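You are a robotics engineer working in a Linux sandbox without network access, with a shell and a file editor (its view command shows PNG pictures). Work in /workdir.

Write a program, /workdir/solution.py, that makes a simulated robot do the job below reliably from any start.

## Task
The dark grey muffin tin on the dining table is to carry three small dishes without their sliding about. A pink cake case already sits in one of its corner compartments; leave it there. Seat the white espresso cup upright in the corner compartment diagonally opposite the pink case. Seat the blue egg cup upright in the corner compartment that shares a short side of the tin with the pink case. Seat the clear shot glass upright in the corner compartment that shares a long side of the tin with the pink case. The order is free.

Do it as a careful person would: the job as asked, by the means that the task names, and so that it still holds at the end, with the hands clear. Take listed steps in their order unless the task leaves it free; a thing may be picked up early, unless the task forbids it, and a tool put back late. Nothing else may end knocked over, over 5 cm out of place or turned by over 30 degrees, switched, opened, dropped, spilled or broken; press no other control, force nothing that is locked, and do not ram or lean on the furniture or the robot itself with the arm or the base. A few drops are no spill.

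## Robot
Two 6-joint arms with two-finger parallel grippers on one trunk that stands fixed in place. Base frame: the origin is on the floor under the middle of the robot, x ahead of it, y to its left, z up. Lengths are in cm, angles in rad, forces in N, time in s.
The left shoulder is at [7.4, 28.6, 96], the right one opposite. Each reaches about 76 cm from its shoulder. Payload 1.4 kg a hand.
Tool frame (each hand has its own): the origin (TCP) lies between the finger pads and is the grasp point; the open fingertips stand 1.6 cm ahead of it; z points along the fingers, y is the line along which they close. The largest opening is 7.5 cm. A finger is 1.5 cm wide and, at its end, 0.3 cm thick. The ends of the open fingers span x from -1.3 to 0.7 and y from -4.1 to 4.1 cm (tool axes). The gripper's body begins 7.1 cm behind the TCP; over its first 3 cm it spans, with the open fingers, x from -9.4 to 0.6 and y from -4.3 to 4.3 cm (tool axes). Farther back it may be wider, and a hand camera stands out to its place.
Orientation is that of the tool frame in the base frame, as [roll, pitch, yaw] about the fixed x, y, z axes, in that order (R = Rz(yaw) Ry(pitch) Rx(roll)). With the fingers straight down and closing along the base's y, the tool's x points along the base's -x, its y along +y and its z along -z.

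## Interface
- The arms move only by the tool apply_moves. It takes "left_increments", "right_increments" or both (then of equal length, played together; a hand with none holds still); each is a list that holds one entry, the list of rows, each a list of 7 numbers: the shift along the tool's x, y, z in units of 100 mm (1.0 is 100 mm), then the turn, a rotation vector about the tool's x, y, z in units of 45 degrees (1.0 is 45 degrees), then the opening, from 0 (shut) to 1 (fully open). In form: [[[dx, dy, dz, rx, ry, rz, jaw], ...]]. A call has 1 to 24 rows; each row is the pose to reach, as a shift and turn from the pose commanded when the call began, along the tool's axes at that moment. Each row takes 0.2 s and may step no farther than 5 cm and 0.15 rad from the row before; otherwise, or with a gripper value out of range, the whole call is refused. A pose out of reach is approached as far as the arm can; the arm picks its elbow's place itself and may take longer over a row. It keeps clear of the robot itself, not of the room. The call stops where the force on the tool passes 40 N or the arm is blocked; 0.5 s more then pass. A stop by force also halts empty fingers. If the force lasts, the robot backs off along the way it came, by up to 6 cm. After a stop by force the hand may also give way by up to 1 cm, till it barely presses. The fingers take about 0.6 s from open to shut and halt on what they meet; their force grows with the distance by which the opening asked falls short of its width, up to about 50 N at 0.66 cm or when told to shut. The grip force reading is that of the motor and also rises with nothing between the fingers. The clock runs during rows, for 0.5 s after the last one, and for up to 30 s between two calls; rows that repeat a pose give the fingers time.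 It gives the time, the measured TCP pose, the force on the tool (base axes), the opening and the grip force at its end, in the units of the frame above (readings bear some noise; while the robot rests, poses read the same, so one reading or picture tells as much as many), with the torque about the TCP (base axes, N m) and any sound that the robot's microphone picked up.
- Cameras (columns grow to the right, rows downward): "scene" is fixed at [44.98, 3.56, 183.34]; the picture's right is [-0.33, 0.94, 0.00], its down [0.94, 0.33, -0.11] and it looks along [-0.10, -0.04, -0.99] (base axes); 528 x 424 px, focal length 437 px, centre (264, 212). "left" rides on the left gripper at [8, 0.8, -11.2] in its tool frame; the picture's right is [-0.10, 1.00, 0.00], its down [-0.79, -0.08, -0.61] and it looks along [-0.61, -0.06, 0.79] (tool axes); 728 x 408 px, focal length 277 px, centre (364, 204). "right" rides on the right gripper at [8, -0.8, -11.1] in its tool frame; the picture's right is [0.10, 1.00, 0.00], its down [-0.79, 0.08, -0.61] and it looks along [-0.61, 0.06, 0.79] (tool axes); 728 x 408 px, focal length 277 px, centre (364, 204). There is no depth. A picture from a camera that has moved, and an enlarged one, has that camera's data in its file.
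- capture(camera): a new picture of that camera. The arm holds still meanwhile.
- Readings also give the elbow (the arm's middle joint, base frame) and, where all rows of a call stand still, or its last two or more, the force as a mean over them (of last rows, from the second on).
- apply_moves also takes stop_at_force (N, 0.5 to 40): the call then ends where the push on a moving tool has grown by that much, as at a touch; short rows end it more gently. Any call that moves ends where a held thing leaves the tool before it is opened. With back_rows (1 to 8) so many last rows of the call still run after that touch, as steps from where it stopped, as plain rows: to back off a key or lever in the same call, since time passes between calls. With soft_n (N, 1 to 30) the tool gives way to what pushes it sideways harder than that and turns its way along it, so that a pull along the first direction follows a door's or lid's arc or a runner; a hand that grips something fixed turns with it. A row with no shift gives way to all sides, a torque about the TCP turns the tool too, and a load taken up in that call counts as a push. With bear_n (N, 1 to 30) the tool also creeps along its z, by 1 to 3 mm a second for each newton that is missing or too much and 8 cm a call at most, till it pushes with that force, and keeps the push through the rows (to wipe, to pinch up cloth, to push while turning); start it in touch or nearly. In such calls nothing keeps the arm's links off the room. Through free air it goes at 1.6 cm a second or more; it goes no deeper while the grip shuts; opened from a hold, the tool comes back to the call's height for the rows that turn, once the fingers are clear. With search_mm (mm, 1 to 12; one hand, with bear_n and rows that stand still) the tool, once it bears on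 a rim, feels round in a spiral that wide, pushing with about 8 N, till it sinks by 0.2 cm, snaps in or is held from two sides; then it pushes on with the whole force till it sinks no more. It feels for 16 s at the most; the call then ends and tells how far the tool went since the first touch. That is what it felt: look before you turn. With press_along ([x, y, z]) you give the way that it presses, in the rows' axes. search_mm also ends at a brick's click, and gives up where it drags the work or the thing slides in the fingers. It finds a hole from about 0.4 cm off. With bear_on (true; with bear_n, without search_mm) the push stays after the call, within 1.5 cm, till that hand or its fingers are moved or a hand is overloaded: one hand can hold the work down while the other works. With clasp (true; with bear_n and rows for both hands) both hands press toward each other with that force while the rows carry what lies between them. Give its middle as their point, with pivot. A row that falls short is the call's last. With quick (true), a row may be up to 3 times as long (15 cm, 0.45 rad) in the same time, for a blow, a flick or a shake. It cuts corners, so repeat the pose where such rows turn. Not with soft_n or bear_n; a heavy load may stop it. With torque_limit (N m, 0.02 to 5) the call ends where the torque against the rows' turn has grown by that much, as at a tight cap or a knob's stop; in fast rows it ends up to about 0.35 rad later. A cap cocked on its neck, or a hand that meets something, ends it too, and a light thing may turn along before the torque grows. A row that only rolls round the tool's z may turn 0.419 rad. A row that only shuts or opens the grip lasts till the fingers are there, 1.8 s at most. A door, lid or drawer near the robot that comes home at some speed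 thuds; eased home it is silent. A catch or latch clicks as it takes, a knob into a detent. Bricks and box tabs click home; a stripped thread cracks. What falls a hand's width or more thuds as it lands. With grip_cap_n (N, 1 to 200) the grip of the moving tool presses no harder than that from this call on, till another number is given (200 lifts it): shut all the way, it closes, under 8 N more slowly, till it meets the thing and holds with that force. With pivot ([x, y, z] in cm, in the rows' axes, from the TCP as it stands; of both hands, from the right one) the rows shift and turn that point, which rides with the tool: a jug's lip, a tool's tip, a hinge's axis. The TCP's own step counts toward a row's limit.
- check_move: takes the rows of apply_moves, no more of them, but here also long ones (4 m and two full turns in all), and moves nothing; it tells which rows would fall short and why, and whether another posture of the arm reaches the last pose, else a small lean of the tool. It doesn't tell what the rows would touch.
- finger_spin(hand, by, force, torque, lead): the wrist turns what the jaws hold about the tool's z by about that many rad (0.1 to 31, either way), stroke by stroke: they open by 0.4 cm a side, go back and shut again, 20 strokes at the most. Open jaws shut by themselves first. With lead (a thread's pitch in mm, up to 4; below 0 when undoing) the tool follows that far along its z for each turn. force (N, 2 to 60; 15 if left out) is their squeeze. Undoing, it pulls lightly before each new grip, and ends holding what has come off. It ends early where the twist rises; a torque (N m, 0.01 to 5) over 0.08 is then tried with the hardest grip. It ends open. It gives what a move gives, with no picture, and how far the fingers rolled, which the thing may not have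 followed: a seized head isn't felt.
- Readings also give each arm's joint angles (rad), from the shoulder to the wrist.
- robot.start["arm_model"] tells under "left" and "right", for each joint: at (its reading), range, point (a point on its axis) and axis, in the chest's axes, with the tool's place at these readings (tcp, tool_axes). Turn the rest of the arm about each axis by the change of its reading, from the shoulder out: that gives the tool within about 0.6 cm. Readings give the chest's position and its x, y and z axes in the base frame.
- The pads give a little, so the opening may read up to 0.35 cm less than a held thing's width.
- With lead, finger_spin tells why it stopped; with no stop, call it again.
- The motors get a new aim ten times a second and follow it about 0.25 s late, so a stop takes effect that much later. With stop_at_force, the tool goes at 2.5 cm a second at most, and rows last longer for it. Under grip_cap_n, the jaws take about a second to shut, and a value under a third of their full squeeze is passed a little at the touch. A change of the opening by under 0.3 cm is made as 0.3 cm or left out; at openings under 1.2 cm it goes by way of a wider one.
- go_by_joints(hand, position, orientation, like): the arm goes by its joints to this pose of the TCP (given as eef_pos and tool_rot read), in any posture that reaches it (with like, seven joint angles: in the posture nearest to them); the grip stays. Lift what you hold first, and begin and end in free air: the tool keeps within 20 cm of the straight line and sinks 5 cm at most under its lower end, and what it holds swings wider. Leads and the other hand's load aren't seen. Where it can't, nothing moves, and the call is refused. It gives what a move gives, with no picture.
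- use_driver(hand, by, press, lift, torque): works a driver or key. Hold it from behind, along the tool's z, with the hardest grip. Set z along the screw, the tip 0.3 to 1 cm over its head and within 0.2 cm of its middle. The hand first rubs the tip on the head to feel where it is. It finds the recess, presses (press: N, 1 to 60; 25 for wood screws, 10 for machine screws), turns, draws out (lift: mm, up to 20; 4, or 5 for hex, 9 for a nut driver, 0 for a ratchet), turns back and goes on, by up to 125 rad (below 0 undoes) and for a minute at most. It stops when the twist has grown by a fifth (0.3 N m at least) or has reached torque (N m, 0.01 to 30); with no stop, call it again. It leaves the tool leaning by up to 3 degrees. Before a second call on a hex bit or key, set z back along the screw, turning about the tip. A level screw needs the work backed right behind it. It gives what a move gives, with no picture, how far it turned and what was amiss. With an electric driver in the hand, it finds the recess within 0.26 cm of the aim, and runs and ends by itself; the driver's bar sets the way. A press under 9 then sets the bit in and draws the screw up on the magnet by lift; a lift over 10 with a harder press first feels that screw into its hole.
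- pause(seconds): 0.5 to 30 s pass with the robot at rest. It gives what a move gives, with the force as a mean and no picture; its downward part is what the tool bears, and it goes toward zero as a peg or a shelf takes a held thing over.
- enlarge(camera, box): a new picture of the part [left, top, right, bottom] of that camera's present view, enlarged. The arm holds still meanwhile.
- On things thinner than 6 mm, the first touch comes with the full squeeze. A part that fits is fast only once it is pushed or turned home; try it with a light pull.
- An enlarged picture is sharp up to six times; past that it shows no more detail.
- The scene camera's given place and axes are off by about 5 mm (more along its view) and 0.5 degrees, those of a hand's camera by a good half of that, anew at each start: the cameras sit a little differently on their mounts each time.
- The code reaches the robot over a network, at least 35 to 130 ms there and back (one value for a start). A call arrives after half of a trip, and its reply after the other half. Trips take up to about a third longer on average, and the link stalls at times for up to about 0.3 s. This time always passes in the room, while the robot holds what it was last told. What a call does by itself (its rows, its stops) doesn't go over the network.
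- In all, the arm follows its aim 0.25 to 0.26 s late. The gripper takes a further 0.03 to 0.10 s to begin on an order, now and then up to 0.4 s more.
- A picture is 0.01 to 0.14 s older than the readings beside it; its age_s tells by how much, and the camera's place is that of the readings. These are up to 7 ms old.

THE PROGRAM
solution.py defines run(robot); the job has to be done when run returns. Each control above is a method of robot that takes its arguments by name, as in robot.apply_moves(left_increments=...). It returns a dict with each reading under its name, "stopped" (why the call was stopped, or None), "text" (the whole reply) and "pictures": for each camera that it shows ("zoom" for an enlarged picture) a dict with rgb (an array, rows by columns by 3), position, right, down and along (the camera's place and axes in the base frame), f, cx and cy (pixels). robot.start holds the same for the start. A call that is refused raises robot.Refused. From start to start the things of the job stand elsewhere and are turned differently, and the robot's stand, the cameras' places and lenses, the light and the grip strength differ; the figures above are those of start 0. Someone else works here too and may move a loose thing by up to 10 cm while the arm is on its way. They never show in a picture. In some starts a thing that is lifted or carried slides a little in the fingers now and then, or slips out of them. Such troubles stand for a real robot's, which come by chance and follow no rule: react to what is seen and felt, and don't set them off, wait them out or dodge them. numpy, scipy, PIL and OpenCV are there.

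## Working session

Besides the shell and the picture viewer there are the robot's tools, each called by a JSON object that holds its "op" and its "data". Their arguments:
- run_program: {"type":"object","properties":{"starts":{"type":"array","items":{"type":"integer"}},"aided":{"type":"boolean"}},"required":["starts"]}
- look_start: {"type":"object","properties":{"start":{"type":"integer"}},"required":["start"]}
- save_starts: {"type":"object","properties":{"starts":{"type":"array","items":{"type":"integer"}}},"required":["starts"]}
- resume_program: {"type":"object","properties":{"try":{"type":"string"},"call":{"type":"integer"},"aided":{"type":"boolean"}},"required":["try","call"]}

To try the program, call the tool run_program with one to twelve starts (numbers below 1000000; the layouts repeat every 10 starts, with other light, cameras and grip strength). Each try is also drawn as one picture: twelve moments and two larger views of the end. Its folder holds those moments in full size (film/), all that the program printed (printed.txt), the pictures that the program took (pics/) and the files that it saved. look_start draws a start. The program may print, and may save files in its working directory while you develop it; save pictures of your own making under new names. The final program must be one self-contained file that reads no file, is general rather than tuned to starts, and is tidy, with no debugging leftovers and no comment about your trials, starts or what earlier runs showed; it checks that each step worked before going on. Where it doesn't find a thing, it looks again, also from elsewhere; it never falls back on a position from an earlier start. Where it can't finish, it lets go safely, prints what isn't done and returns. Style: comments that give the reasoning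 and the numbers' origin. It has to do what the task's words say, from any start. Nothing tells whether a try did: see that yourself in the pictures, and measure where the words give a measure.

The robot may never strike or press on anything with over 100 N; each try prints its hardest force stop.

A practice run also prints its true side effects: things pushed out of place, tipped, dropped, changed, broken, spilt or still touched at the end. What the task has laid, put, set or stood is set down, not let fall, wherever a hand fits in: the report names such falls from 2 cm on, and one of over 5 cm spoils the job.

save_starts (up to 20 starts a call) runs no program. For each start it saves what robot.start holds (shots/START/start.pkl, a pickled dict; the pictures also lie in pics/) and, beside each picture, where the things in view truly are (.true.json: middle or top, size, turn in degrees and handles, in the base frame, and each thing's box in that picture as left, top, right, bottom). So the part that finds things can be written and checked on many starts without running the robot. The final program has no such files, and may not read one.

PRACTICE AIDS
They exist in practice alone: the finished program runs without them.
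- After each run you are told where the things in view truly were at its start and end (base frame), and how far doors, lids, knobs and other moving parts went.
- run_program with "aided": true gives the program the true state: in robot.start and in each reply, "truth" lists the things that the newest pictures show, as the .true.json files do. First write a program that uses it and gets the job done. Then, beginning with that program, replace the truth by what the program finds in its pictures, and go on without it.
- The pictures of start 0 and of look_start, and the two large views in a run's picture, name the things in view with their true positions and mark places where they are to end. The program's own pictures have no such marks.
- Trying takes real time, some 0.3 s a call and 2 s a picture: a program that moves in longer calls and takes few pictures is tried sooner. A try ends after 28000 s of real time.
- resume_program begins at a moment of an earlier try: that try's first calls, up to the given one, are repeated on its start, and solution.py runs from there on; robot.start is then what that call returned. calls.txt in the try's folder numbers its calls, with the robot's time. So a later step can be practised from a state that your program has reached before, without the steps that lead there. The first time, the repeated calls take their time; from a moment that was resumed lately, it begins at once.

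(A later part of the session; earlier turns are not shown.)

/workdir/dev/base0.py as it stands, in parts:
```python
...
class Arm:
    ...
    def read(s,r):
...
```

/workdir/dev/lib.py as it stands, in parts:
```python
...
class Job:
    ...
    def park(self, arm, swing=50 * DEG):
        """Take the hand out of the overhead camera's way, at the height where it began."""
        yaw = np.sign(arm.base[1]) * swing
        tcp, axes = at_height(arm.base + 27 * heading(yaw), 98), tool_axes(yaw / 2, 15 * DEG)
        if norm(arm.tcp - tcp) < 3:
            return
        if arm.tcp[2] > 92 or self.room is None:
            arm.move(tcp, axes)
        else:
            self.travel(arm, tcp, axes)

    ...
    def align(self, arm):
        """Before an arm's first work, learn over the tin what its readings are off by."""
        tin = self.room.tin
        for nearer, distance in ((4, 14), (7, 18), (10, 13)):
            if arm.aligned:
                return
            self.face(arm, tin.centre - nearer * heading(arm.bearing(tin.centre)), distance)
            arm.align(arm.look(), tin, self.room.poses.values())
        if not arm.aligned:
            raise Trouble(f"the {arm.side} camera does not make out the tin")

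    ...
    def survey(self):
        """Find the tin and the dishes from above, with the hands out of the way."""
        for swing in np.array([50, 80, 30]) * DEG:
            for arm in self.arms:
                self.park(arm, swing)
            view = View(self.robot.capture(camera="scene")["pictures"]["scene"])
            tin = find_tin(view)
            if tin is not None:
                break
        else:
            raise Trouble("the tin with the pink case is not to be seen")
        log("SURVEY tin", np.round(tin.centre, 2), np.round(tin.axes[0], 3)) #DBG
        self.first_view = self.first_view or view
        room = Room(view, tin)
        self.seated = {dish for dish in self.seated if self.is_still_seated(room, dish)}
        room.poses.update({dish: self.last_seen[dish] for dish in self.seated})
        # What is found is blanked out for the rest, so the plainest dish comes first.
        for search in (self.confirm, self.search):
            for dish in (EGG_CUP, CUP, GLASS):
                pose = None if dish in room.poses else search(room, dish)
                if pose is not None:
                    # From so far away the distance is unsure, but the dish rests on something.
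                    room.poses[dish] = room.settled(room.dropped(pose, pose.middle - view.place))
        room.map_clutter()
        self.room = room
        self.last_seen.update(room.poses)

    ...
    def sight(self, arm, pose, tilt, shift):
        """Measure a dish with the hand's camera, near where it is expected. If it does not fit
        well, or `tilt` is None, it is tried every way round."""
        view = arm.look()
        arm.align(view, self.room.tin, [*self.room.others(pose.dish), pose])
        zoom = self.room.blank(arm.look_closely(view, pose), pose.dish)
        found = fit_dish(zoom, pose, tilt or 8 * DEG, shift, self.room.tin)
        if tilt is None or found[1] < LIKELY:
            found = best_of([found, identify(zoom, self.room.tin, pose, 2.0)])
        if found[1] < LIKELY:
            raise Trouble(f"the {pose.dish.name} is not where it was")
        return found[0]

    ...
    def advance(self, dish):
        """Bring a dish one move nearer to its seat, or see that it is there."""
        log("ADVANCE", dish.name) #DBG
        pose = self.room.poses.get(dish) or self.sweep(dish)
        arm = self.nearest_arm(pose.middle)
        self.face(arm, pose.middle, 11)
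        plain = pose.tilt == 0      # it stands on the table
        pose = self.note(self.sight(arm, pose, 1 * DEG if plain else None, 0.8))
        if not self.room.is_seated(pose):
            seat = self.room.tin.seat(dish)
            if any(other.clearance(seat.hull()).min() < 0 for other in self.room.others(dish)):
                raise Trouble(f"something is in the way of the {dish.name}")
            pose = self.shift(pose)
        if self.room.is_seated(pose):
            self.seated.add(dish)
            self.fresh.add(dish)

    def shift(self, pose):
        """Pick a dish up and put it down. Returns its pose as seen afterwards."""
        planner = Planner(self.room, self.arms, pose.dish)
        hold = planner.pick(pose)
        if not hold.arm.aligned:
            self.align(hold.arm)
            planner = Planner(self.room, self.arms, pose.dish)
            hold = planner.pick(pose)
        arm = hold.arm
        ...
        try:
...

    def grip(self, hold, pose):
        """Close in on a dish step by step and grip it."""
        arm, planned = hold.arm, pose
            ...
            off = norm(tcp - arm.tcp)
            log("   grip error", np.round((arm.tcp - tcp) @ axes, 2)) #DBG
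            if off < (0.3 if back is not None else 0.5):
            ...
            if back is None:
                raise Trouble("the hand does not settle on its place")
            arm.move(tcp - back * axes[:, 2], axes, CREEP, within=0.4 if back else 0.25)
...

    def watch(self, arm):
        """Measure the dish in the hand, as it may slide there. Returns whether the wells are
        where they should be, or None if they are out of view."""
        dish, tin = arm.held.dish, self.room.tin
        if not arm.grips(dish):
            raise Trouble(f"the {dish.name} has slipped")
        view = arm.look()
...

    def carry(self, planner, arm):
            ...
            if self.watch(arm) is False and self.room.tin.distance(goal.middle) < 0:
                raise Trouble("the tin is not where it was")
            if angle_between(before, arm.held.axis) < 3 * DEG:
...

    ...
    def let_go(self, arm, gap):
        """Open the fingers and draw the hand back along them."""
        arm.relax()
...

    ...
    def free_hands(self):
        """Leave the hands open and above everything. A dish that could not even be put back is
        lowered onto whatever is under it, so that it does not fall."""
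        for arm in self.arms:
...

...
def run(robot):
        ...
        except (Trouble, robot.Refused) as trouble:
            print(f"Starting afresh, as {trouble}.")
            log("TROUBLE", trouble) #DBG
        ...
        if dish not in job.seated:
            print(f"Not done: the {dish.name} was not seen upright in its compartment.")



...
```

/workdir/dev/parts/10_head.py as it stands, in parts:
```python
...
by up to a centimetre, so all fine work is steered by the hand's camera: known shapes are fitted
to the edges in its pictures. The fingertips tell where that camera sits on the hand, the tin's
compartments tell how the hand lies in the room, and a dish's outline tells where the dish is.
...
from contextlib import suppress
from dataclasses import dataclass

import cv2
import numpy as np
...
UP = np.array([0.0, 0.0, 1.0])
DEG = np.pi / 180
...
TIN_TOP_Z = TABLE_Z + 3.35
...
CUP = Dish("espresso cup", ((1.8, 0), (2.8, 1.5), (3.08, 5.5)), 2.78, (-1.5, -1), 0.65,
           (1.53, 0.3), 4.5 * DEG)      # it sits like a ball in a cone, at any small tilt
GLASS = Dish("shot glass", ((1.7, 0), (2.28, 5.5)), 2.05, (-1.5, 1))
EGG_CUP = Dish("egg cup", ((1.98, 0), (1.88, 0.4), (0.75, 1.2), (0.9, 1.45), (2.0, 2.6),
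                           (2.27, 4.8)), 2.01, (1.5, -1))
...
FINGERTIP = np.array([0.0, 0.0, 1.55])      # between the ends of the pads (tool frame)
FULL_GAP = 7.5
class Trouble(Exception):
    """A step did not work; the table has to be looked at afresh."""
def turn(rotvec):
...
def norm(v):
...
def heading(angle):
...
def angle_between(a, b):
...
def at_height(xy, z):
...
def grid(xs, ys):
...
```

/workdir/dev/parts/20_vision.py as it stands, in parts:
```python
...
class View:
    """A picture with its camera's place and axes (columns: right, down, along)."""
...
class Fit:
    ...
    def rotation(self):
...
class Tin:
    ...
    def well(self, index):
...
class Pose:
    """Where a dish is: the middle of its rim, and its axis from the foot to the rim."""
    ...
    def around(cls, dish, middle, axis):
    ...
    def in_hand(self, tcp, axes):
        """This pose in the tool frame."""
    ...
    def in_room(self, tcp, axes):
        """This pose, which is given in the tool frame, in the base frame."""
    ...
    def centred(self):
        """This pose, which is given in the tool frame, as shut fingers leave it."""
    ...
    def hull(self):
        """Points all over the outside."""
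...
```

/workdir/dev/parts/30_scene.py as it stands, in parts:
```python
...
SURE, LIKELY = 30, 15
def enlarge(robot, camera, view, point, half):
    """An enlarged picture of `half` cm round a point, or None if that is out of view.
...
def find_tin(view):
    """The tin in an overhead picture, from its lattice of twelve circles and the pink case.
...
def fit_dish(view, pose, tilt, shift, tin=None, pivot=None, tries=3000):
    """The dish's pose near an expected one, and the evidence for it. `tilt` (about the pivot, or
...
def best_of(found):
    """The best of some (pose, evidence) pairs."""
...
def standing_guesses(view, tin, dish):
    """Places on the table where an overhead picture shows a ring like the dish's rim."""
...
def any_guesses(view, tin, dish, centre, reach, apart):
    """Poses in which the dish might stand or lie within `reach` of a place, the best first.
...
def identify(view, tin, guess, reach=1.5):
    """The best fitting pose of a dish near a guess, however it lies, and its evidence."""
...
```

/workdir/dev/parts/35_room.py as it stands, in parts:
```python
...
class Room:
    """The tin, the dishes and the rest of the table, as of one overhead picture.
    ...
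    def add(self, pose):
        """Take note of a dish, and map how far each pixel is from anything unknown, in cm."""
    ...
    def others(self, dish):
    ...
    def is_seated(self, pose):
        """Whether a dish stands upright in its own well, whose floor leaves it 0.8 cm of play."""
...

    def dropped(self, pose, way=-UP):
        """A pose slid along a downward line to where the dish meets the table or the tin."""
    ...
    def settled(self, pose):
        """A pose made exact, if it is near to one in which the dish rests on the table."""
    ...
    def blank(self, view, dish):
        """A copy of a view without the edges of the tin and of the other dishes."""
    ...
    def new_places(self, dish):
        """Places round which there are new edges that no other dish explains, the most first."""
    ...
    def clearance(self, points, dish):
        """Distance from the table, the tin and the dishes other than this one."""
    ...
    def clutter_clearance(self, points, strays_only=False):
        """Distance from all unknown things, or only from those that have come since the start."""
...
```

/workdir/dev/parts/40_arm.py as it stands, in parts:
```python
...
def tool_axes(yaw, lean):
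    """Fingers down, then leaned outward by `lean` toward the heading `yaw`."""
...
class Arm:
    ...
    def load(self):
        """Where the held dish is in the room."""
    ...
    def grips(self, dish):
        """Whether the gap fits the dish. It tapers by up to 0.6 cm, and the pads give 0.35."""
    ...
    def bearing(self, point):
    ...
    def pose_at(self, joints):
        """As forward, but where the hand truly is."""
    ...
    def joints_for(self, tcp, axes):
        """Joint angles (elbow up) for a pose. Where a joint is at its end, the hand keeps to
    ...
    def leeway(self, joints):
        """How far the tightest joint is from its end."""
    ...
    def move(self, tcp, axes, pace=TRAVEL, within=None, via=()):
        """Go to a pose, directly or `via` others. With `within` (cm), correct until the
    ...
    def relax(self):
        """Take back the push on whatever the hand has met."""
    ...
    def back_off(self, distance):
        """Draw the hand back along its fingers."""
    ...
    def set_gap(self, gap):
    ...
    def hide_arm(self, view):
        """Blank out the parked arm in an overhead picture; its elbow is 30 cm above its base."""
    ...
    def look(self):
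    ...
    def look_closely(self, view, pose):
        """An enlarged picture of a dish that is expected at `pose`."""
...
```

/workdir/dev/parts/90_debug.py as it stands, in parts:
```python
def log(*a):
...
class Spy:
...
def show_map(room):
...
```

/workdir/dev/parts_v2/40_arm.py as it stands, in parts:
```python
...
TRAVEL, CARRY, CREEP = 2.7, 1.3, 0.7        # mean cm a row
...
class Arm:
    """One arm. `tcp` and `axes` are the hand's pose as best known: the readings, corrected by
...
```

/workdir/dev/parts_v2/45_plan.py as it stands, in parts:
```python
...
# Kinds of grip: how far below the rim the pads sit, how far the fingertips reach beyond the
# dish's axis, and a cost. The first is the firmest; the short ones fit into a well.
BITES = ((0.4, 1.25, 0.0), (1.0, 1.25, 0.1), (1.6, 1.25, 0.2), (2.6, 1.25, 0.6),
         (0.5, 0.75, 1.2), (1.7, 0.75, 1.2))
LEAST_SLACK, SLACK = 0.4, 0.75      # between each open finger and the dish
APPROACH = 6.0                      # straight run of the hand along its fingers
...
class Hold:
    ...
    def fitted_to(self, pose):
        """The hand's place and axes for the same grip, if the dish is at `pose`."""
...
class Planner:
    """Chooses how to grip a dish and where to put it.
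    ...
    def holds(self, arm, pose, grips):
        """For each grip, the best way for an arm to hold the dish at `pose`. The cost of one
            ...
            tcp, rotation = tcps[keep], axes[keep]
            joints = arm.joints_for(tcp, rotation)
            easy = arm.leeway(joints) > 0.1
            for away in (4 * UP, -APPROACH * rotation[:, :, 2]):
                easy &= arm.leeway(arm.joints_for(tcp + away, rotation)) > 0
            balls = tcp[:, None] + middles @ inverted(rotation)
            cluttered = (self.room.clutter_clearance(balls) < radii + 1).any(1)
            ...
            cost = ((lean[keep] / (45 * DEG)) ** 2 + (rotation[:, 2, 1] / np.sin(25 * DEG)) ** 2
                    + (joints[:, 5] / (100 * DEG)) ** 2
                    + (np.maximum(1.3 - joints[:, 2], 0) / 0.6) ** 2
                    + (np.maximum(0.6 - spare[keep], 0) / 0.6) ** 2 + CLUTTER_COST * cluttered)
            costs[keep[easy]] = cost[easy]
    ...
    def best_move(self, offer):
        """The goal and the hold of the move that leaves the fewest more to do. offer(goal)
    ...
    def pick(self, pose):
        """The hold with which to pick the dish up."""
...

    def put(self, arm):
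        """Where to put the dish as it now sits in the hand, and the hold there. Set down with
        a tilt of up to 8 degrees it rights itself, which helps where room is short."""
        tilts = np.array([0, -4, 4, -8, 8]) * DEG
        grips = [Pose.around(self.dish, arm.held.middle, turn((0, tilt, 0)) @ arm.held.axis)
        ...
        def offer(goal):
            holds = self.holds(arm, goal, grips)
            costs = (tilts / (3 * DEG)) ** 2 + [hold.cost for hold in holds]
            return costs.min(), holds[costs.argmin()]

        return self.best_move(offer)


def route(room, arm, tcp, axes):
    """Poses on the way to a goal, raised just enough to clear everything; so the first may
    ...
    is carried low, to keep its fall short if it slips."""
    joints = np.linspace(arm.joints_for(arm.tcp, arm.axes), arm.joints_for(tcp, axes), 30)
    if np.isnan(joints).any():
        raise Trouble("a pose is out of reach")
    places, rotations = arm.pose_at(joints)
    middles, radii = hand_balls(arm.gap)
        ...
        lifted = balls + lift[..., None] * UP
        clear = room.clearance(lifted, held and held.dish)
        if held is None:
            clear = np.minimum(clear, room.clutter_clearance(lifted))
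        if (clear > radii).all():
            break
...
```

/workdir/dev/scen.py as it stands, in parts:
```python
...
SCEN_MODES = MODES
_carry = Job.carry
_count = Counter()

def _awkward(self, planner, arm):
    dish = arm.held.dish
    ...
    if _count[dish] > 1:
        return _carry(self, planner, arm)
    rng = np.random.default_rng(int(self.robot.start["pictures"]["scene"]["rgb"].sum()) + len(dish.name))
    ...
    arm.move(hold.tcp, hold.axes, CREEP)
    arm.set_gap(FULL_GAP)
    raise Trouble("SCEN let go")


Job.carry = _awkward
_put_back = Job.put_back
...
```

```bash
cd /workdir && python3 - <<'EOF'
import re
p='dev/parts/45_plan.py'
s=open(p).read()
s=s.replace('''# dish's axis, and a cost. The first is the firmest; the short ones fit into a well.
BITES = ((0.4, 1.25, 0.0), (1.0, 1.25, 0.1), (1.6, 1.25, 0.2), (2.6, 1.25, 0.6),
''','''# dish's axis, and a cost. The first leaves the dish room to slide; the short ones fit into a well.
BITES = ((1.0, 1.25, 0.0), (1.6, 1.25, 0.1), (0.4, 1.25, 0.3), (2.6, 1.25, 0.6),
''')
s=s.replace('''            joints = arm.joints_for(tcp, rotation)
            easy = arm.leeway(joints) > 0.1
            for away in (4 * UP, -APPROACH * rotation[:, :, 2]):
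                easy &= arm.leeway(arm.joints_for(tcp + away, rotation)) > 0
''','''            joints, raised, drawn = (arm.joints_for(tcp + away, rotation)
                                     for away in (0, 4 * UP, -APPROACH * rotation[:, :, 2]))
            easy = (arm.leeway(joints) > 0.1) & (arm.leeway(raised) > 0) & (arm.leeway(drawn) > 0)
''')
s=s.replace('''                    + (joints[:, 5] / (100 * DEG)) ** 2
                    + (np.maximum(1.3 - joints[:, 2], 0) / 0.6) ** 2
''','''                    + (joints[:, ROLL] / (100 * DEG)) ** 2
                    + (np.maximum(1.3 - raised[:, ELBOW], 0) / 0.45) ** 2
''')
s=s.replace('''    def put(self, arm):
        """Where to put the dish as it now sits in the hand, and the hold there. Set down with
        a tilt of up to 8 degrees it rights itself, which helps where room is short."""
''','''    def put(self, arm, only=None):
        """Where to put the dish as it now sits in the hand, if not `only` at one pose, and the
        hold there. Set down with a tilt of up to 8 degrees it rights itself, which helps where
        room is short."""
''')
s=s.replace('''            costs = (tilts / (3 * DEG)) ** 2 + [hold.cost for hold in holds]
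            return costs.min(), holds[costs.argmin()]

        return self.best_move(offer)
''','''            costs = (3 * tilts / self.dish.slant) ** 2 + [hold.cost for hold in holds]
            return costs.min(), holds[costs.argmin()]

        if only is None:
            return self.best_move(offer)
        cost, hold = offer(only)
        if not np.isfinite(cost):
            raise Trouble(f"the {self.dish.name} cannot be put back")
        return only, hold
''')
s=s.replace('''    joints = np.linspace(arm.joints_for(arm.tcp, arm.axes), arm.joints_for(tcp, axes), 30)
''','''    joints = np.linspace(arm.joints, arm.joints_for(tcp, axes), 30)
''')
s=s.replace("places, rotations = arm.pose_at(joints)","places, rotations, _ = arm.pose_at(joints)")
s=s.replace('''        clear = room.clearance(lifted, held and held.dish)
        if held is None:
            clear = np.minimum(clear, room.clutter_clearance(lifted))
''','''        clear = np.minimum(room.clearance(lifted, held and held.dish),
                           room.clutter_clearance(lifted, strays_only=held is not None))
''')
open(p,'w').write(s)

p='dev/parts/10_head.py'
s=open(p).read()
s=s.replace("from dataclasses import dataclass\n","from dataclasses import dataclass\nfrom itertools import chain\n")
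open(p,'w').write(s)
EOF
cat > dev/parts/50_job.py <<'EOF'
# ------------------------------------------------------------------------------------- the job

# The far seat first, so that the hand need not reach over the glass.
DISHES = (CUP, GLASS, EGG_CUP)
# Middles of the squares, 22 cm wide, in which the table is searched for a lost dish.
TILES = at_height(grid((42, 64), (-44, -22, 0, 22, 44)).reshape(-1, 2), TIN_TOP_Z + 1)
ROUNDS = 30         # four if all goes well; a fall costs up to four more
MOST_FAILURES = 7   # with one dish, or with the survey
EXPECTED = 1.15     # an expected pose counts for this much more, lest noise overturn it


class Job:
    def __init__(self, robot):
        self.robot = robot
        self.arms = [Arm(robot, "left"), Arm(robot, "right")]
        self.room = self.first_view = None
        self.hints = {}             # for each dish, the poses that the latest survey suggests
        self.last_seen = {}         # each dish's latest sure pose
        self.seated = set()         # seen from near in their seats, and not moved since
        self.fresh = set()          # those of them that were seen after the latest grip
        self.failures = Counter()   # by dish; None stands for the survey

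    # -- going places

    def travel(self, arm, tcp, axes):
        """Go over everything to a pose, or to as near above it as is safe at speed."""
        path = route(self.room, arm, tcp, axes)
        if path[0][0][2] > arm.tcp[2] + 1:
            arm.move(*path[0], CARRY)
        arm.move(*path[-1], TRAVEL if arm.held is None else CARRY, via=path[1:-1])

    def park(self, arm, swing=50 * DEG):
        """Take the hand out of the overhead camera's way, at the height where it began."""
        yaw = np.sign(arm.base[1]) * swing
        tcp, axes = at_height(arm.base + 27 * heading(yaw), 98), tool_axes(yaw / 2, 15 * DEG)
        if norm(arm.tcp - tcp) < 3:
            return
        if self.room is None:
            arm.move(tcp, axes)
        else:
            self.travel(arm, tcp, axes)

    def make_way(self, arm):
        for other in self.arms:
            if other is not arm:
                self.park(other)

    def face(self, arm, point, distance):
        """Point the open hand at a place from that far away, as steeply as a bent elbow allows.
        Returns whether that is within reach."""
        for lean in np.arange(10, 61, 5) * DEG:
            axes = tool_axes(arm.bearing(point), lean)
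            tcp = point - distance * axes[:, 2]
            joints = arm.joints_for(tcp, axes)
            if arm.leeway(joints) > 0.15 and joints[ELBOW] > 1.0:
                self.make_way(arm)
                self.travel(arm, tcp, axes)
                return True
        return False

    def align(self, arm):
        """Before an arm's first work, learn over the tin what its readings are off by."""
        tin = self.room.tin
        for nearer, distance in ((4, 14), (7, 18), (10, 13)):
            point = tin.centre - nearer * heading(arm.bearing(tin.centre))
            if not arm.aligned and self.face(arm, point, distance):
                arm.align(arm.look(), tin, self.room.poses.values())
        if not arm.aligned:
            raise Trouble(f"the {arm.side} camera does not make out the tin")

    def nearest_arm(self, point):
        arm = min(self.arms, key=lambda arm: norm(point - arm.base))
        self.align(arm)
        return arm

    # -- finding from above

    def survey(self):
        """Find the tin and the dishes from above, with the hands out of the way."""
        for swing in np.array([50, 80, 30]) * DEG:
            for arm in self.arms:
                self.park(arm, swing)
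            view = View(self.robot.capture(camera="scene")["pictures"]["scene"])
            tin = find_tin(view)
            if tin is not None:
                break
        else:
            raise Trouble("the tin with the pink case is not to be seen")
        log("SURVEY tin", np.round(tin.centre, 2), np.round(tin.axes[0], 3)) #DBG
        for arm in self.arms:
            arm.hide_arm(view)
        self.first_view = self.first_view or view
        self.room = room = Room(view, tin, self.first_view)
        self.seated = {dish for dish in self.seated if self.is_still_seated(dish)}
        for dish in self.seated:
            room.add(self.last_seen[dish])

        # What is found is blanked out for the rest, so the plainest dish comes first.
        found = {dish: [] for dish in (EGG_CUP, CUP, GLASS) if dish not in self.seated}
        for search in (self.search_last_place, self.search_table):
            for dish in [dish for dish in found if dish not in room.poses]:
                for pose, evidence in search(dish):
                    # From so far away the distance is unsure, but the dish rests on something.
                    pose = room.settled(room.dropped(pose, pose.middle - view.place))
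                    found[dish].append((pose, evidence))
                    if evidence > SURE:
                        self.note(pose)
                        break
        for dish, fits in found.items():
            fits.sort(key=lambda fit: -fit[1])
            self.hints[dish] = [pose for pose, evidence in fits[:3] if evidence > LIKELY]
            if self.hints[dish]:
                room.add(self.hints[dish][0])
            log("   HINTS", dish.name, [(np.round(p.middle, 1).tolist(), round(p.tilt / DEG), round(e)) for p, e in fits[:4]]) #DBG
        show_map(room) #DBG

    def from_above(self, pose):
        zoom = enlarge(self.robot, "scene", self.room.overhead, pose.middle, 8)
        return self.room.blank(zoom, pose.dish)

    def check_from_above(self, pose):
        return fit_dish(self.from_above(pose), pose, 2 * DEG, 0.4, self.room.tin)

    def is_still_seated(self, dish):
        """Whether later work has plainly left a seated dish as it was."""
        if dish in self.fresh:
            return self.room.is_seated(self.last_seen[dish])
        pose, evidence = self.check_from_above(self.last_seen[dish])
        # The overhead camera tells neither the height nor the tilt well, but shows a shifted rim.
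        return evidence > SURE and norm((pose.rim - self.last_seen[dish].rim)[:2]) < 0.7

    def search_last_place(self, dish):
        if dish in self.last_seen:
            yield self.check_from_above(self.last_seen[dish])

    def search_table(self, dish):
        """Fits of a dish where the table has changed since the start, however it may lie there,
        and wherever there is a ring like its rim."""
        room = self.room
        for place in room.new_places(dish):
            guess = Pose.around(dish, place, UP)
            yield identify(self.from_above(guess), room.tin, guess, 3.0)
        for guess in standing_guesses(room.blank(room.overhead, dish), room.tin, dish)[:4]:
            yield self.check_from_above(guess)

    def note(self, pose):
        pose = self.last_seen[pose.dish] = self.room.settled(pose)
        self.room.add(pose)
        return pose

    # -- finding from near

    def sweep(self, dish):
        """Poses of a dish that the hands' cameras suggest, as they pass over the table."""
        last = self.last_seen.get(dish, self.room.tin.seat(dish)).middle
        for tile in [at_height(last, TILES[0, 2]), *TILES[np.argsort(norm(TILES - last))]]:
            arm = self.nearest_arm(tile)
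            if not self.face(arm, tile, 18):
                continue
            view = arm.look()
            arm.align(view, self.room.tin, self.room.others(dish))
            blanked, fits = self.room.blank(view, dish), [(None, LIKELY)]
            for shift in at_height(grid((-8, 0, 8), (-8, 0, 8)).reshape(-1, 2), 0):
                for guess in any_guesses(blanked, self.room.tin, dish, tile + shift, 4.2, 5.0)[:1]:
                    zoom = self.room.blank(arm.look_closely(view, guess), dish)
                    fits.append(identify(zoom, self.room.tin, guess))
            pose, _ = best_of(fits)
            if pose is not None:
                yield self.room.settled(pose)

    def locate(self, dish):
        """A dish's pose as seen from near.

        If the survey's hints prove wrong, the dish has most likely just been moved, and a new
        survey is quicker than a sweep."""
        hints = self.hints[dish]
        if not hints or self.failures[dish] >= 2:
            hints = chain(hints, self.sweep(dish))
        for pose in hints:
            self.room.add(pose)
            arm = self.nearest_arm(pose.middle)
            if self.face(arm, pose.middle, 11):
                stands = pose.tilt == 0     # as only `settled` makes it
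                with suppress(Trouble):
                    return self.note(self.sight(arm, pose, 1 * DEG if stands else None, 0.8))
        raise Trouble(f"the {dish.name} is not where it was sought")

    def sight(self, arm, pose, tilt, shift):
        """Measure a dish with the hand's camera, near where it is expected. If it does not fit
        well, or `tilt` is None, it is tried every way round."""
        view = arm.look()
        arm.align(view, self.room.tin, [*self.room.others(pose.dish), pose])
        zoom = self.room.blank(arm.look_closely(view, pose), pose.dish)
        seen, evidence = fit_dish(zoom, pose, tilt or 8 * DEG, shift, self.room.tin)
        if tilt is None or evidence < SURE:
            seen, evidence = best_of([(seen, EXPECTED * evidence),
                                      identify(zoom, self.room.tin, pose, 2.0)])
        if evidence < LIKELY:
            raise Trouble(f"the {pose.dish.name} is not where it was")
        return seen

    # -- handling

    def next_dish(self):
        """The dish to work on. After every second failure the others get their turn."""
        left = [dish for dish in DISHES
                if dish not in self.seated and self.failures[dish] < MOST_FAILURES]
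        return min(left, key=lambda dish: (self.room.is_blocked(dish), self.failures[dish] // 2),
                   default=None)

    def advance(self, dish):
        """Bring a dish one move nearer to its seat, or see that it is there."""
        log("ADVANCE", dish.name) #DBG
        pose = self.locate(dish)
        if not self.room.is_seated(pose):
            if self.room.is_blocked(dish):
                raise Trouble(f"something is in the way of the {dish.name}")
            pose = self.shift(pose)
        if self.room.is_seated(pose):
            self.seated.add(dish)
            self.fresh.add(dish)

    def shift(self, pose):
        """Pick a dish up and put it down. Returns its pose as seen afterwards."""
        dish = pose.dish
        planner = Planner(self.room, self.arms, dish)
        hold = planner.pick(pose)
        if not hold.arm.aligned:
            self.align(hold.arm)
            planner = Planner(self.room, self.arms, dish)
            hold = planner.pick(pose)
        arm = hold.arm
        self.make_way(arm)
        self.fresh.clear()
        self.grip(hold, pose)
        try:
            goal = self.deliver(planner, arm)
        except (Trouble, self.robot.Refused):
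            if arm.held is not None:
                arm.set_gap(0)      # gives the fingers time to shut, if the dish is gone
                if arm.grips(dish):
                    self.deliver(planner, arm, only=pose)
            raise
        pose = self.note(self.sight(arm, self.last_seen[dish], 4 * DEG, 0.4))
        if norm(pose.middle - goal.middle) > 2.5 or angle_between(pose.axis, goal.axis) > 0.5:
            raise Trouble(f"the {dish.name} did not stay as it was put")
        return pose

    def grip(self, hold, planned):
        """Close in on a dish step by step and grip it."""
        arm, pose, dish = hold.arm, planned, planned.dish
        tcp, axes = hold.fitted_to(pose)
        self.travel(arm, tcp - APPROACH * axes[:, 2], axes)
        arm.set_gap(hold.gap)
        arm.move(tcp - APPROACH * axes[:, 2], axes, CARRY)
        for back in (3.0, 0, 0, 0, None):
            seen = self.sight(arm, pose, 1 * DEG if planned.tilt == 0 else 3 * DEG, 0.4)
            # The plan's margins hold only near to what it was made for.
            turned = angle_between(seen.axis, planned.axis)
            if norm(seen.middle - planned.middle) > 2 or turned > 0.3:
                self.note(seen)
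                raise Trouble(f"the {dish.name} is not as it seemed")
            pose = Pose(dish, seen.rim, self.room.settled(seen).axis)
            tcp, axes = hold.fitted_to(pose)
            log("   grip error", np.round((arm.tcp - tcp) @ axes, 2)) #DBG
            # A pad is 1.5 cm wide; within a third of that it bears on the dish's widest part.
            if norm(tcp - arm.tcp) < (0.5 if back is None else 0.3):
                break
            if back is None:
                raise Trouble("the hand does not settle on its place")
            arm.move(tcp - back * axes[:, 2], axes, CREEP, within=0.4 if back else 0.25)
        held = pose.in_hand(arm.tcp, arm.axes)
        arm.set_gap(0)
        log("   gap", arm.gap) #DBG
        if not arm.grips(dish):
            self.let_go(arm, hold.gap)
            raise Trouble(f"the fingers have missed the {dish.name}")
        arm.held = held.centred()

    def watch(self, arm):
        """Measure the dish in the hand, as it may slide there. Returns whether the wells are
        where they should be, or None if they are out of view."""
        dish = arm.held.dish
        if not arm.grips(dish):
            raise Trouble(f"the {dish.name} has slipped")
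        view = arm.look()
        wells_fit = arm.align(view, self.room.tin, [*self.room.others(dish), arm.load])
        zoom = self.room.blank(arm.look_closely(view, arm.load), dish)
        if zoom is None:
            return wells_fit
        # In the tool frame: the dish can slide and swing between the pads, but not across them.
        zoom.place, zoom.axes = (zoom.place - arm.tcp) @ arm.axes, arm.axes.T @ zoom.axes
        fits = [(arm.held, LIKELY)]
        for swing, slide, weight in ((3, 0.2, EXPECTED), (14, 0.6, 1.0)):
            seen, evidence = fit_dish(zoom, arm.held.centred(), np.array([1, swing, 1]) * DEG,
                                      (slide, 0.04, slide), pivot=np.zeros(3), tries=6000)
            if seen.clearance(FINGERTIP - 0.2 * UP) < 0:
                fits.append((seen, weight * evidence))
        arm.held, _ = best_of(fits)
        log("   held", np.round(arm.held.rim, 2), np.round(arm.held.axis, 2)) #DBG
        return wells_fit

    def deliver(self, planner, arm, only=None):
        """Carry the held dish to the best goal, or `only` to the given one, and set it down.
        Returns that goal."""
        _, hold = planner.put(arm, only)
        arm.move(*route(self.room, arm, hold.tcp, hold.axes)[0], CARRY)
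        self.watch(arm)
        # If the dish swings in the fingers, the hold is chosen anew; less readily each time.
        for swing in np.array([3, 4, 6, 9, 12]) * DEG:
            planned = arm.held.axis
            goal, hold = planner.put(arm, only)
            self.travel(arm, hold.tcp, hold.axes)
            into_tin = self.room.tin.distance(goal.middle) < 0
            if self.watch(arm) is False and into_tin:
                raise Trouble("the tin is not where it was")
            # The arm gives 1 cm to 5 N, so aiming a little too low is a light touch. Away from
            # the tin the hand's height is less sure.
            heights = (TIN_TOP_Z + 0.7 - goal.bottom, 1.0, -0.25) if into_tin else (1.0, -0.6)
            for height in heights:
                if angle_between(planned, arm.held.axis) > swing:
                    break
                dish = arm.held.in_room(np.zeros(3), hold.axes)
                tcp = at_height(goal.foot - dish.foot, goal.bottom - dish.bottom + height)
                arm.move(tcp, hold.axes, CREEP, within=0.3 if height > 0 else None)
                self.watch(arm)
            else:
                log("   down", np.round(arm.load.foot - goal.foot, 2)) #DBG
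                if arm.load.bottom < goal.bottom + (0.4 if into_tin else 0.8):
                    self.let_go(arm, hold.gap)
                    return goal
        raise Trouble(f"the {planner.dish.name} does not go down")

    def let_go(self, arm, gap):
        """Open the fingers and draw the hand back along them."""
        arm.relax()
        if arm.held is not None:
            self.last_seen[arm.held.dish], arm.held = arm.load, None
        arm.set_gap(gap)
        arm.back_off(APPROACH)
        arm.set_gap(FULL_GAP)

    def free_hands(self):
        """Leave the hands open and above everything. A dish that could not even be put back is
        lowered onto whatever is under it, so that it does not fall."""
        for arm in self.arms:
            if arm.held is not None and arm.grips(arm.held.dish):
                with suppress(Trouble, self.robot.Refused):
                    drop = self.room.dropped(arm.load).rim - arm.load.rim
                    arm.move(arm.tcp + drop, arm.axes, CREEP)
                with suppress(Trouble, self.robot.Refused):
                    self.let_go(arm, FULL_GAP)
            if arm.held is not None:
                self.last_seen[arm.held.dish], arm.held = self.room.dropped(arm.load), None
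            with suppress(Trouble, self.robot.Refused):
                if arm.tcp[2] < TIN_TOP_Z + 8:      # the fingertips may be among the dishes
                    arm.back_off(APPROACH)
                if arm.jaw < 1:
                    arm.set_gap(FULL_GAP)


def run(robot):
    robot = Spy(robot) #DBG
    job = Job(robot)
    for _ in range(ROUNDS):
        dish = None
        try:
            job.survey()
            dish = job.next_dish()
            if dish is None:
                break
            job.advance(dish)
        except (Trouble, robot.Refused) as trouble:
            print(f"Starting afresh, as {trouble}.")
            log("TROUBLE", trouble) #DBG
            job.failures[dish] += 1
            job.free_hands()
        if job.failures[None] >= MOST_FAILURES:
            break
    for dish in DISHES:
        if dish not in job.seated:
            print(f"Not done: the {dish.name} was not seen upright in its compartment.")


EOF
python3 - <<'EOF'
p='/workdir/dev/parts/35_room.py'
s=open(p).read()
s=s.replace('''    def dropped(self, pose, way=-UP):''','''    def is_blocked(self, dish):
        """Whether another dish is in the way of this one's seat."""
        seat = self.tin.seat(dish).hull()
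        return any(other.clearance(seat).min() < 0 for other in self.others(dish))

    def dropped(self, pose, way=-UP):''')
open(p,'w').write(s)
p='/workdir/dev/scen.py'
s=open(p).read()
s=s.replace("_carry = Job.carry","_carry = Job.deliver").replace("def _awkward(self, planner, arm):","def _awkward(self, planner, arm, only=None):")
s=s.replace("return _carry(self, planner, arm)","return _carry(self, planner, arm, only)")
s=s.replace('''    arm.set_gap(FULL_GAP)
    raise Trouble("SCEN let go")''','''    arm.set_gap(FULL_GAP)
    self.last_seen[dish], arm.held = self.room.dropped(arm.load), None
    raise Trouble("SCEN let go")''')
s=s[:s.index("Job.carry = _awkward")]+"Job.deliver = _awkward\n"
open(p,'w').write(s)
EOF
dev/build.sh; cat dev/ev.py; cat dev/pq.sh
```

```text
1786 solution.py
#!/usr/bin/env python3
# events of a batch: grips, slips, moves by others, troubles, weakest accepted fits
import sys,re,glob,os
for d in sorted(glob.glob(f'/workdir/runs/{int(sys.argv[1]):03d}_start*')):
    L=open(d+'/log.txt').read().split('\n'); print('==',os.path.basename(d))
    last={}; o=[]
    for l in L:
        m=re.match(r'\s+TRUTH (.*) \[(.*)\] tilt (\d+) c(\d+)',l)
        if m:
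            n,p,t,c=m.group(1),[float(x) for x in m.group(2).split(',')],int(m.group(3)),m.group(4)
            if n in last:
                q,u=last[n]; dist=((p[0]-q[0])**2+(p[1]-q[1])**2)**.5
                if abs(t-u)>4 or (dist>1 and abs(p[2]-q[2])<0.15 and p[2]<79): o.append(f'[{n} {q}/{u}->{p}/{t} c{c}]')
            last[n]=(p,t)
        elif re.search('STOPPED|TROUBLE|TEXT|^SCEN',l): o.append('<'+l.strip().replace('; the commanded pose is now the measured one','')+'>')
        elif l.startswith('ADVANCE'): o.append('A:'+l.split()[1])
        elif l.startswith('   gap'): o.append(l.strip())
    print(' '.join(o), '| END', {k.split()[0]:v[1] for k,v in last.items() if v[1]})
#!/bin/bash
# compact log without weak fits
/workdir/dev/pr.sh $1 $2 | grep -v "align\|fingers\|cake case" | grep -v "fit .* E-\|fit .* E[0-9] " | sed 's/col \[[^]]*\] //; s/moved \[[^]]*\] //; s/shot glass/G/; s/espresso cup/C/; s/egg cup/Egg/' | cut -c1-200
```

{"op": "run_program", "data": {"starts": [0,2,10,17,40,41,46,49], "aided": true}}

```text
start 0: the program ran to its end; ended at 177 s after 152 calls; force stops 0; side effects: none; picture: runs/020_start0/film.png
truly, at the start (base frame, cm): espresso cup middle [48.4, -28.3, 78.8], turned -71.0 degrees; muffin tin top [57.3, -17.0, 76.5], turned -90.0 degrees; egg cup middle [51.1, 31.4, 78.4], turned -68.0 degrees; muffin tin top [57.3, 7.0, 76.5], turned -90.0 degrees; shot glass middle [36.9, -27.0, 78.8], turned 161.0 degrees; muffin tin top [40.7, -17.0, 76.4], turned -90.0 degrees; cake case middle [40.7, 7.0, 78.1], turned -90.0 degrees; muffin tin middle [49.0, -5.0, 77.7], turned -90.0 degrees
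truly, at the end (base frame, cm): espresso cup middle [57.3, -16.9, 79.9], turned -56.0 degrees; muffin tin top [57.3, -16.9, 76.5], turned -90.0 degrees; egg cup middle [57.3, 7.1, 78.9], turned -98.0 degrees; muffin tin top [57.3, 7.1, 76.5], turned -90.0 degrees; shot glass middle [40.6, -17.0, 79.2], turned 162.0 degrees; muffin tin top [40.6, -16.9, 76.4], turned -90.0 degrees
Starting afresh, as the shot glass is not where it was.

start 2: the program ran to its end; ended at 224 s after 180 calls; force stops 0; side effects: none; picture: runs/020_start2/film.png
truly, at the start (base frame, cm): espresso cup middle [49.5, -27.2, 78.8], turned -7.0 degrees; muffin tin top [57.3, -17.0, 76.5], turned -90.0 degrees; egg cup middle [54.2, 25.1, 78.4], turned 67.0 degrees; muffin tin top [57.3, 7.0, 76.5], turned -90.0 degrees; shot glass middle [38.2, -30.4, 78.8], turned 142.0 degrees; muffin tin top [40.7, -17.0, 76.4], turned -90.0 degrees; cake case middle [40.7, 7.0, 78.1], turned -90.0 degrees; muffin tin middle [49.0, -5.0, 77.7], turned -90.0 degrees
truly, at the end (base frame, cm): espresso cup middle [57.3, -17.1, 79.9], turned 13.0 degrees; muffin tin top [57.3, -17.1, 76.5], turned -90.0 degrees; egg cup middle [57.5, 6.7, 78.9], turned 38.0 degrees; muffin tin top [57.5, 6.9, 76.5], turned -90.0 degrees; shot glass middle [40.5, -17.0, 79.2], turned 141.0 degrees; muffin tin top [40.7, -17.0, 76.4], turned -90.0 degrees
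Starting afresh, as the espresso cup is not where it was.
Starting afresh, as the espresso cup is not where it was.

start 10: the program ran to its end; ended at 174 s after 136 calls; force stops 0; side effects: none; picture: runs/020_start10/film.png
truly, at the start (base frame, cm): espresso cup middle [48.4, -28.3, 78.8], turned -71.0 degrees; muffin tin top [57.3, -17.0, 76.5], turned -90.0 degrees; egg cup middle [51.1, 31.4, 78.4], turned -68.0 degrees; muffin tin top [57.3, 7.0, 76.5], turned -90.0 degrees; shot glass middle [36.9, -27.0, 78.8], turned 161.0 degrees; muffin tin top [40.7, -17.0, 76.4], turned -90.0 degrees; cake case middle [40.7, 7.0, 78.1], turned -90.0 degrees; muffin tin middle [49.0, -5.0, 77.7], turned -90.0 degrees
truly, at the end (base frame, cm): espresso cup middle [57.4, -16.9, 79.9], turned -55.0 degrees; muffin tin top [57.4, -17.0, 76.5], turned -90.0 degrees; egg cup middle [57.1, 7.1, 78.9], turned -97.0 degrees; muffin tin top [57.3, 7.0, 76.5], turned -90.0 degrees; shot glass middle [40.7, -17.2, 79.2], turned 176.0 degrees; muffin tin top [40.8, -17.0, 76.4], turned -90.0 degrees

start 17: the program ran to its end; ended at 172 s after 140 calls; force stops 0; side effects: none; picture: runs/020_start17/film.png
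truly, at the start (base frame, cm): espresso cup middle [52.1, -28.9, 78.8], turned 97.0 degrees; muffin tin top [62.3, -17.0, 76.5], turned -90.0 degrees; egg cup middle [54.4, 29.4, 78.4], turned -28.0 degrees; muffin tin top [62.3, 7.0, 76.5], turned -90.0 degrees; shot glass middle [44.5, -34.0, 78.8], turned 80.0 degrees; muffin tin top [45.7, -17.0, 76.4], turned -90.0 degrees; cake case middle [45.7, 7.0, 78.1], turned -90.0 degrees; muffin tin middle [54.0, -5.0, 77.7], turned -90.0 degrees
truly, at the end (base frame, cm): espresso cup middle [62.4, -17.1, 79.9], turned 112.0 degrees; muffin tin top [62.4, -17.1, 76.5], turned -90.0 degrees; egg cup middle [62.2, 6.9, 78.9], turned -59.0 degrees; muffin tin top [62.4, 6.9, 76.5], turned -90.0 degrees; shot glass middle [45.7, -17.1, 79.2], turned 94.0 degrees; muffin tin top [45.7, -17.0, 76.4], turned -90.0 degrees

start 40: the program ran to its end; ended at 165 s after 135 calls; force stops 0; side effects: none; picture: runs/020_start40/film.png
truly, at the start (base frame, cm): espresso cup middle [48.4, -28.3, 78.8], turned -71.0 degrees; muffin tin top [57.3, -17.0, 76.5], turned -90.0 degrees; egg cup middle [51.1, 31.4, 78.4], turned -68.0 degrees; muffin tin top [57.3, 7.0, 76.5], turned -90.0 degrees; shot glass middle [36.9, -27.0, 78.8], turned 161.0 degrees; muffin tin top [40.7, -17.0, 76.4], turned -90.0 degrees; cake case middle [40.7, 7.0, 78.1], turned -90.0 degrees; muffin tin middle [49.0, -5.0, 77.7], turned -90.0 degrees
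truly, at the end (base frame, cm): espresso cup middle [57.2, -17.2, 79.9], turned -56.0 degrees; muffin tin top [57.3, -17.0, 76.5], turned -90.0 degrees; egg cup middle [57.2, 6.9, 78.9], turned -98.0 degrees; muffin tin top [57.2, 7.0, 76.5], turned -90.0 degrees; shot glass middle [40.6, -17.0, 79.2], turned 176.0 degrees; muffin tin top [40.6, -17.1, 76.4], turned -90.0 degrees

start 41: the program ran to its end; ended at 164 s after 136 calls; force stops 0; side effects: none; picture: runs/020_start41/film.png
truly, at the start (base frame, cm): espresso cup middle [46.0, -29.0, 78.8], turned -90.0 degrees; muffin tin top [52.3, -17.0, 76.5], turned -90.0 degrees; egg cup middle [44.1, 19.1, 78.4], turned 95.0 degrees; muffin tin top [52.3, 7.0, 76.5], turned -90.0 degrees; shot glass middle [38.1, -30.1, 78.8], turned -90.0 degrees; muffin tin top [35.7, -17.0, 76.4], turned -90.0 degrees; cake case middle [35.7, 7.0, 78.1], turned -90.0 degrees; muffin tin middle [44.0, -5.0, 77.7], turned -90.0 degrees
truly, at the end (base frame, cm): espresso cup middle [52.2, -17.0, 79.9], turned -74.0 degrees; muffin tin top [52.2, -17.0, 76.5], turned -90.0 degrees; egg cup middle [52.2, 7.1, 78.9], turned 79.0 degrees; muffin tin top [52.3, 7.0, 76.5], turned -90.0 degrees; shot glass middle [35.5, -16.9, 79.2], turned -61.0 degrees; muffin tin top [35.6, -16.9, 76.4], turned -90.0 degrees

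start 46: the program ran to its end; ended at 164 s after 134 calls; force stops 0; side effects: none; picture: runs/020_start46/film.png
truly, at the start (base frame, cm): espresso cup middle [49.7, -27.9, 78.8], turned -25.0 degrees; muffin tin top [57.3, -17.0, 76.5], turned -90.0 degrees; egg cup middle [49.8, 18.5, 78.4], turned -174.0 degrees; muffin tin top [57.3, 7.0, 76.5], turned -90.0 degrees; shot glass middle [39.4, -33.0, 78.8], turned 104.0 degrees; muffin tin top [40.7, -17.0, 76.4], turned -90.0 degrees; cake case middle [40.7, 7.0, 78.1], turned -90.0 degrees; muffin tin middle [49.0, -5.0, 77.7], turned -90.0 degrees
truly, at the end (base frame, cm): espresso cup middle [57.3, -17.0, 79.9], turned -9.0 degrees; muffin tin top [57.3, -17.0, 76.5], turned -90.0 degrees; egg cup middle [57.3, 7.0, 78.9], turned 170.0 degrees; muffin tin top [57.3, 7.0, 76.5], turned -90.0 degrees; shot glass middle [40.7, -16.9, 79.2], turned 134.0 degrees; muffin tin top [40.7, -17.0, 76.4], turned -90.0 degrees

start 49: the program ran to its end; ended at 177 s after 137 calls; force stops 0; side effects: none; picture: runs/020_start49/film.png
truly, at the start (base frame, cm): espresso cup middle [48.8, -26.9, 78.8], turned 90.0 degrees; muffin tin top [57.3, -17.0, 76.5], turned -90.0 degrees; egg cup middle [42.7, 30.1, 78.4], turned -47.0 degrees; muffin tin top [57.3, 7.0, 76.5], turned -90.0 degrees; shot glass middle [41.2, -29.7, 78.8], turned -95.0 degrees; muffin tin top [40.7, -17.0, 76.4], turned -90.0 degrees; cake case middle [40.7, 7.0, 78.1], turned -90.0 degrees; muffin tin middle [49.0, -5.0, 77.7], turned -90.0 degrees
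truly, at the end (base frame, cm): espresso cup middle [57.3, -16.9, 79.9], turned 105.0 degrees; muffin tin top [57.4, -16.9, 76.5], turned -90.0 degrees; egg cup middle [57.3, 7.1, 78.9], turned -76.0 degrees; muffin tin top [57.2, 7.1, 76.5], turned -90.0 degrees; shot glass middle [40.6, -17.0, 79.2], turned -80.0 degrees; muffin tin top [40.7, -17.0, 76.4], turned -90.0 degrees
```

```bash
cd /workdir; python3 dev/ev.py 20; ls runs | tail -10
```

```text
== 020_start0
A:espresso gap 5.78 A:shot [shot glass [36.9, -27.0, 78.8]/0->[40.9, -32.5, 78.8]/0 c55] <TROUBLE the shot glass is not where it was> A:shot gap 4.22 A:egg gap 4.39 | END {}
== 020_start10
A:espresso gap 5.79 A:shot gap 4.38 A:egg gap 4.4 | END {'espresso': 3}
== 020_start17
A:espresso gap 6.02 A:shot gap 4.34 A:egg gap 4.37 | END {'espresso': 1}
== 020_start2
A:espresso [espresso cup [49.5, -27.2, 78.8]/0->[44.4, -28.9, 78.8]/0 c12] <TROUBLE the espresso cup is not where it was> A:espresso <TROUBLE the espresso cup is not where it was> A:shot gap 4.42 A:egg gap 4.36 A:espresso gap 5.92 | END {'espresso': 1}
== 020_start40
A:espresso gap 5.78 A:shot gap 4.41 A:egg gap 4.39 [espresso cup [57.3, -17.0, 79.9]/4->[57.2, -17.1, 79.9]/10 c127] | END {'espresso': 10}
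== 020_start41
A:espresso gap 6.02 A:shot gap 4.39 A:egg gap 4.39 | END {'espresso': 2}
== 020_start46
A:espresso gap 6.01 A:shot gap 4.29 A:egg gap 4.41 | END {'espresso': 1}
== 020_start49
A:espresso gap 6.04 A:shot gap 4.37 A:egg gap 4.37 | END {'espresso': 2}
019_start45
019_start49
020_start0
020_start10
020_start17
020_start2
020_start40
020_start41
020_start46
020_start49
```

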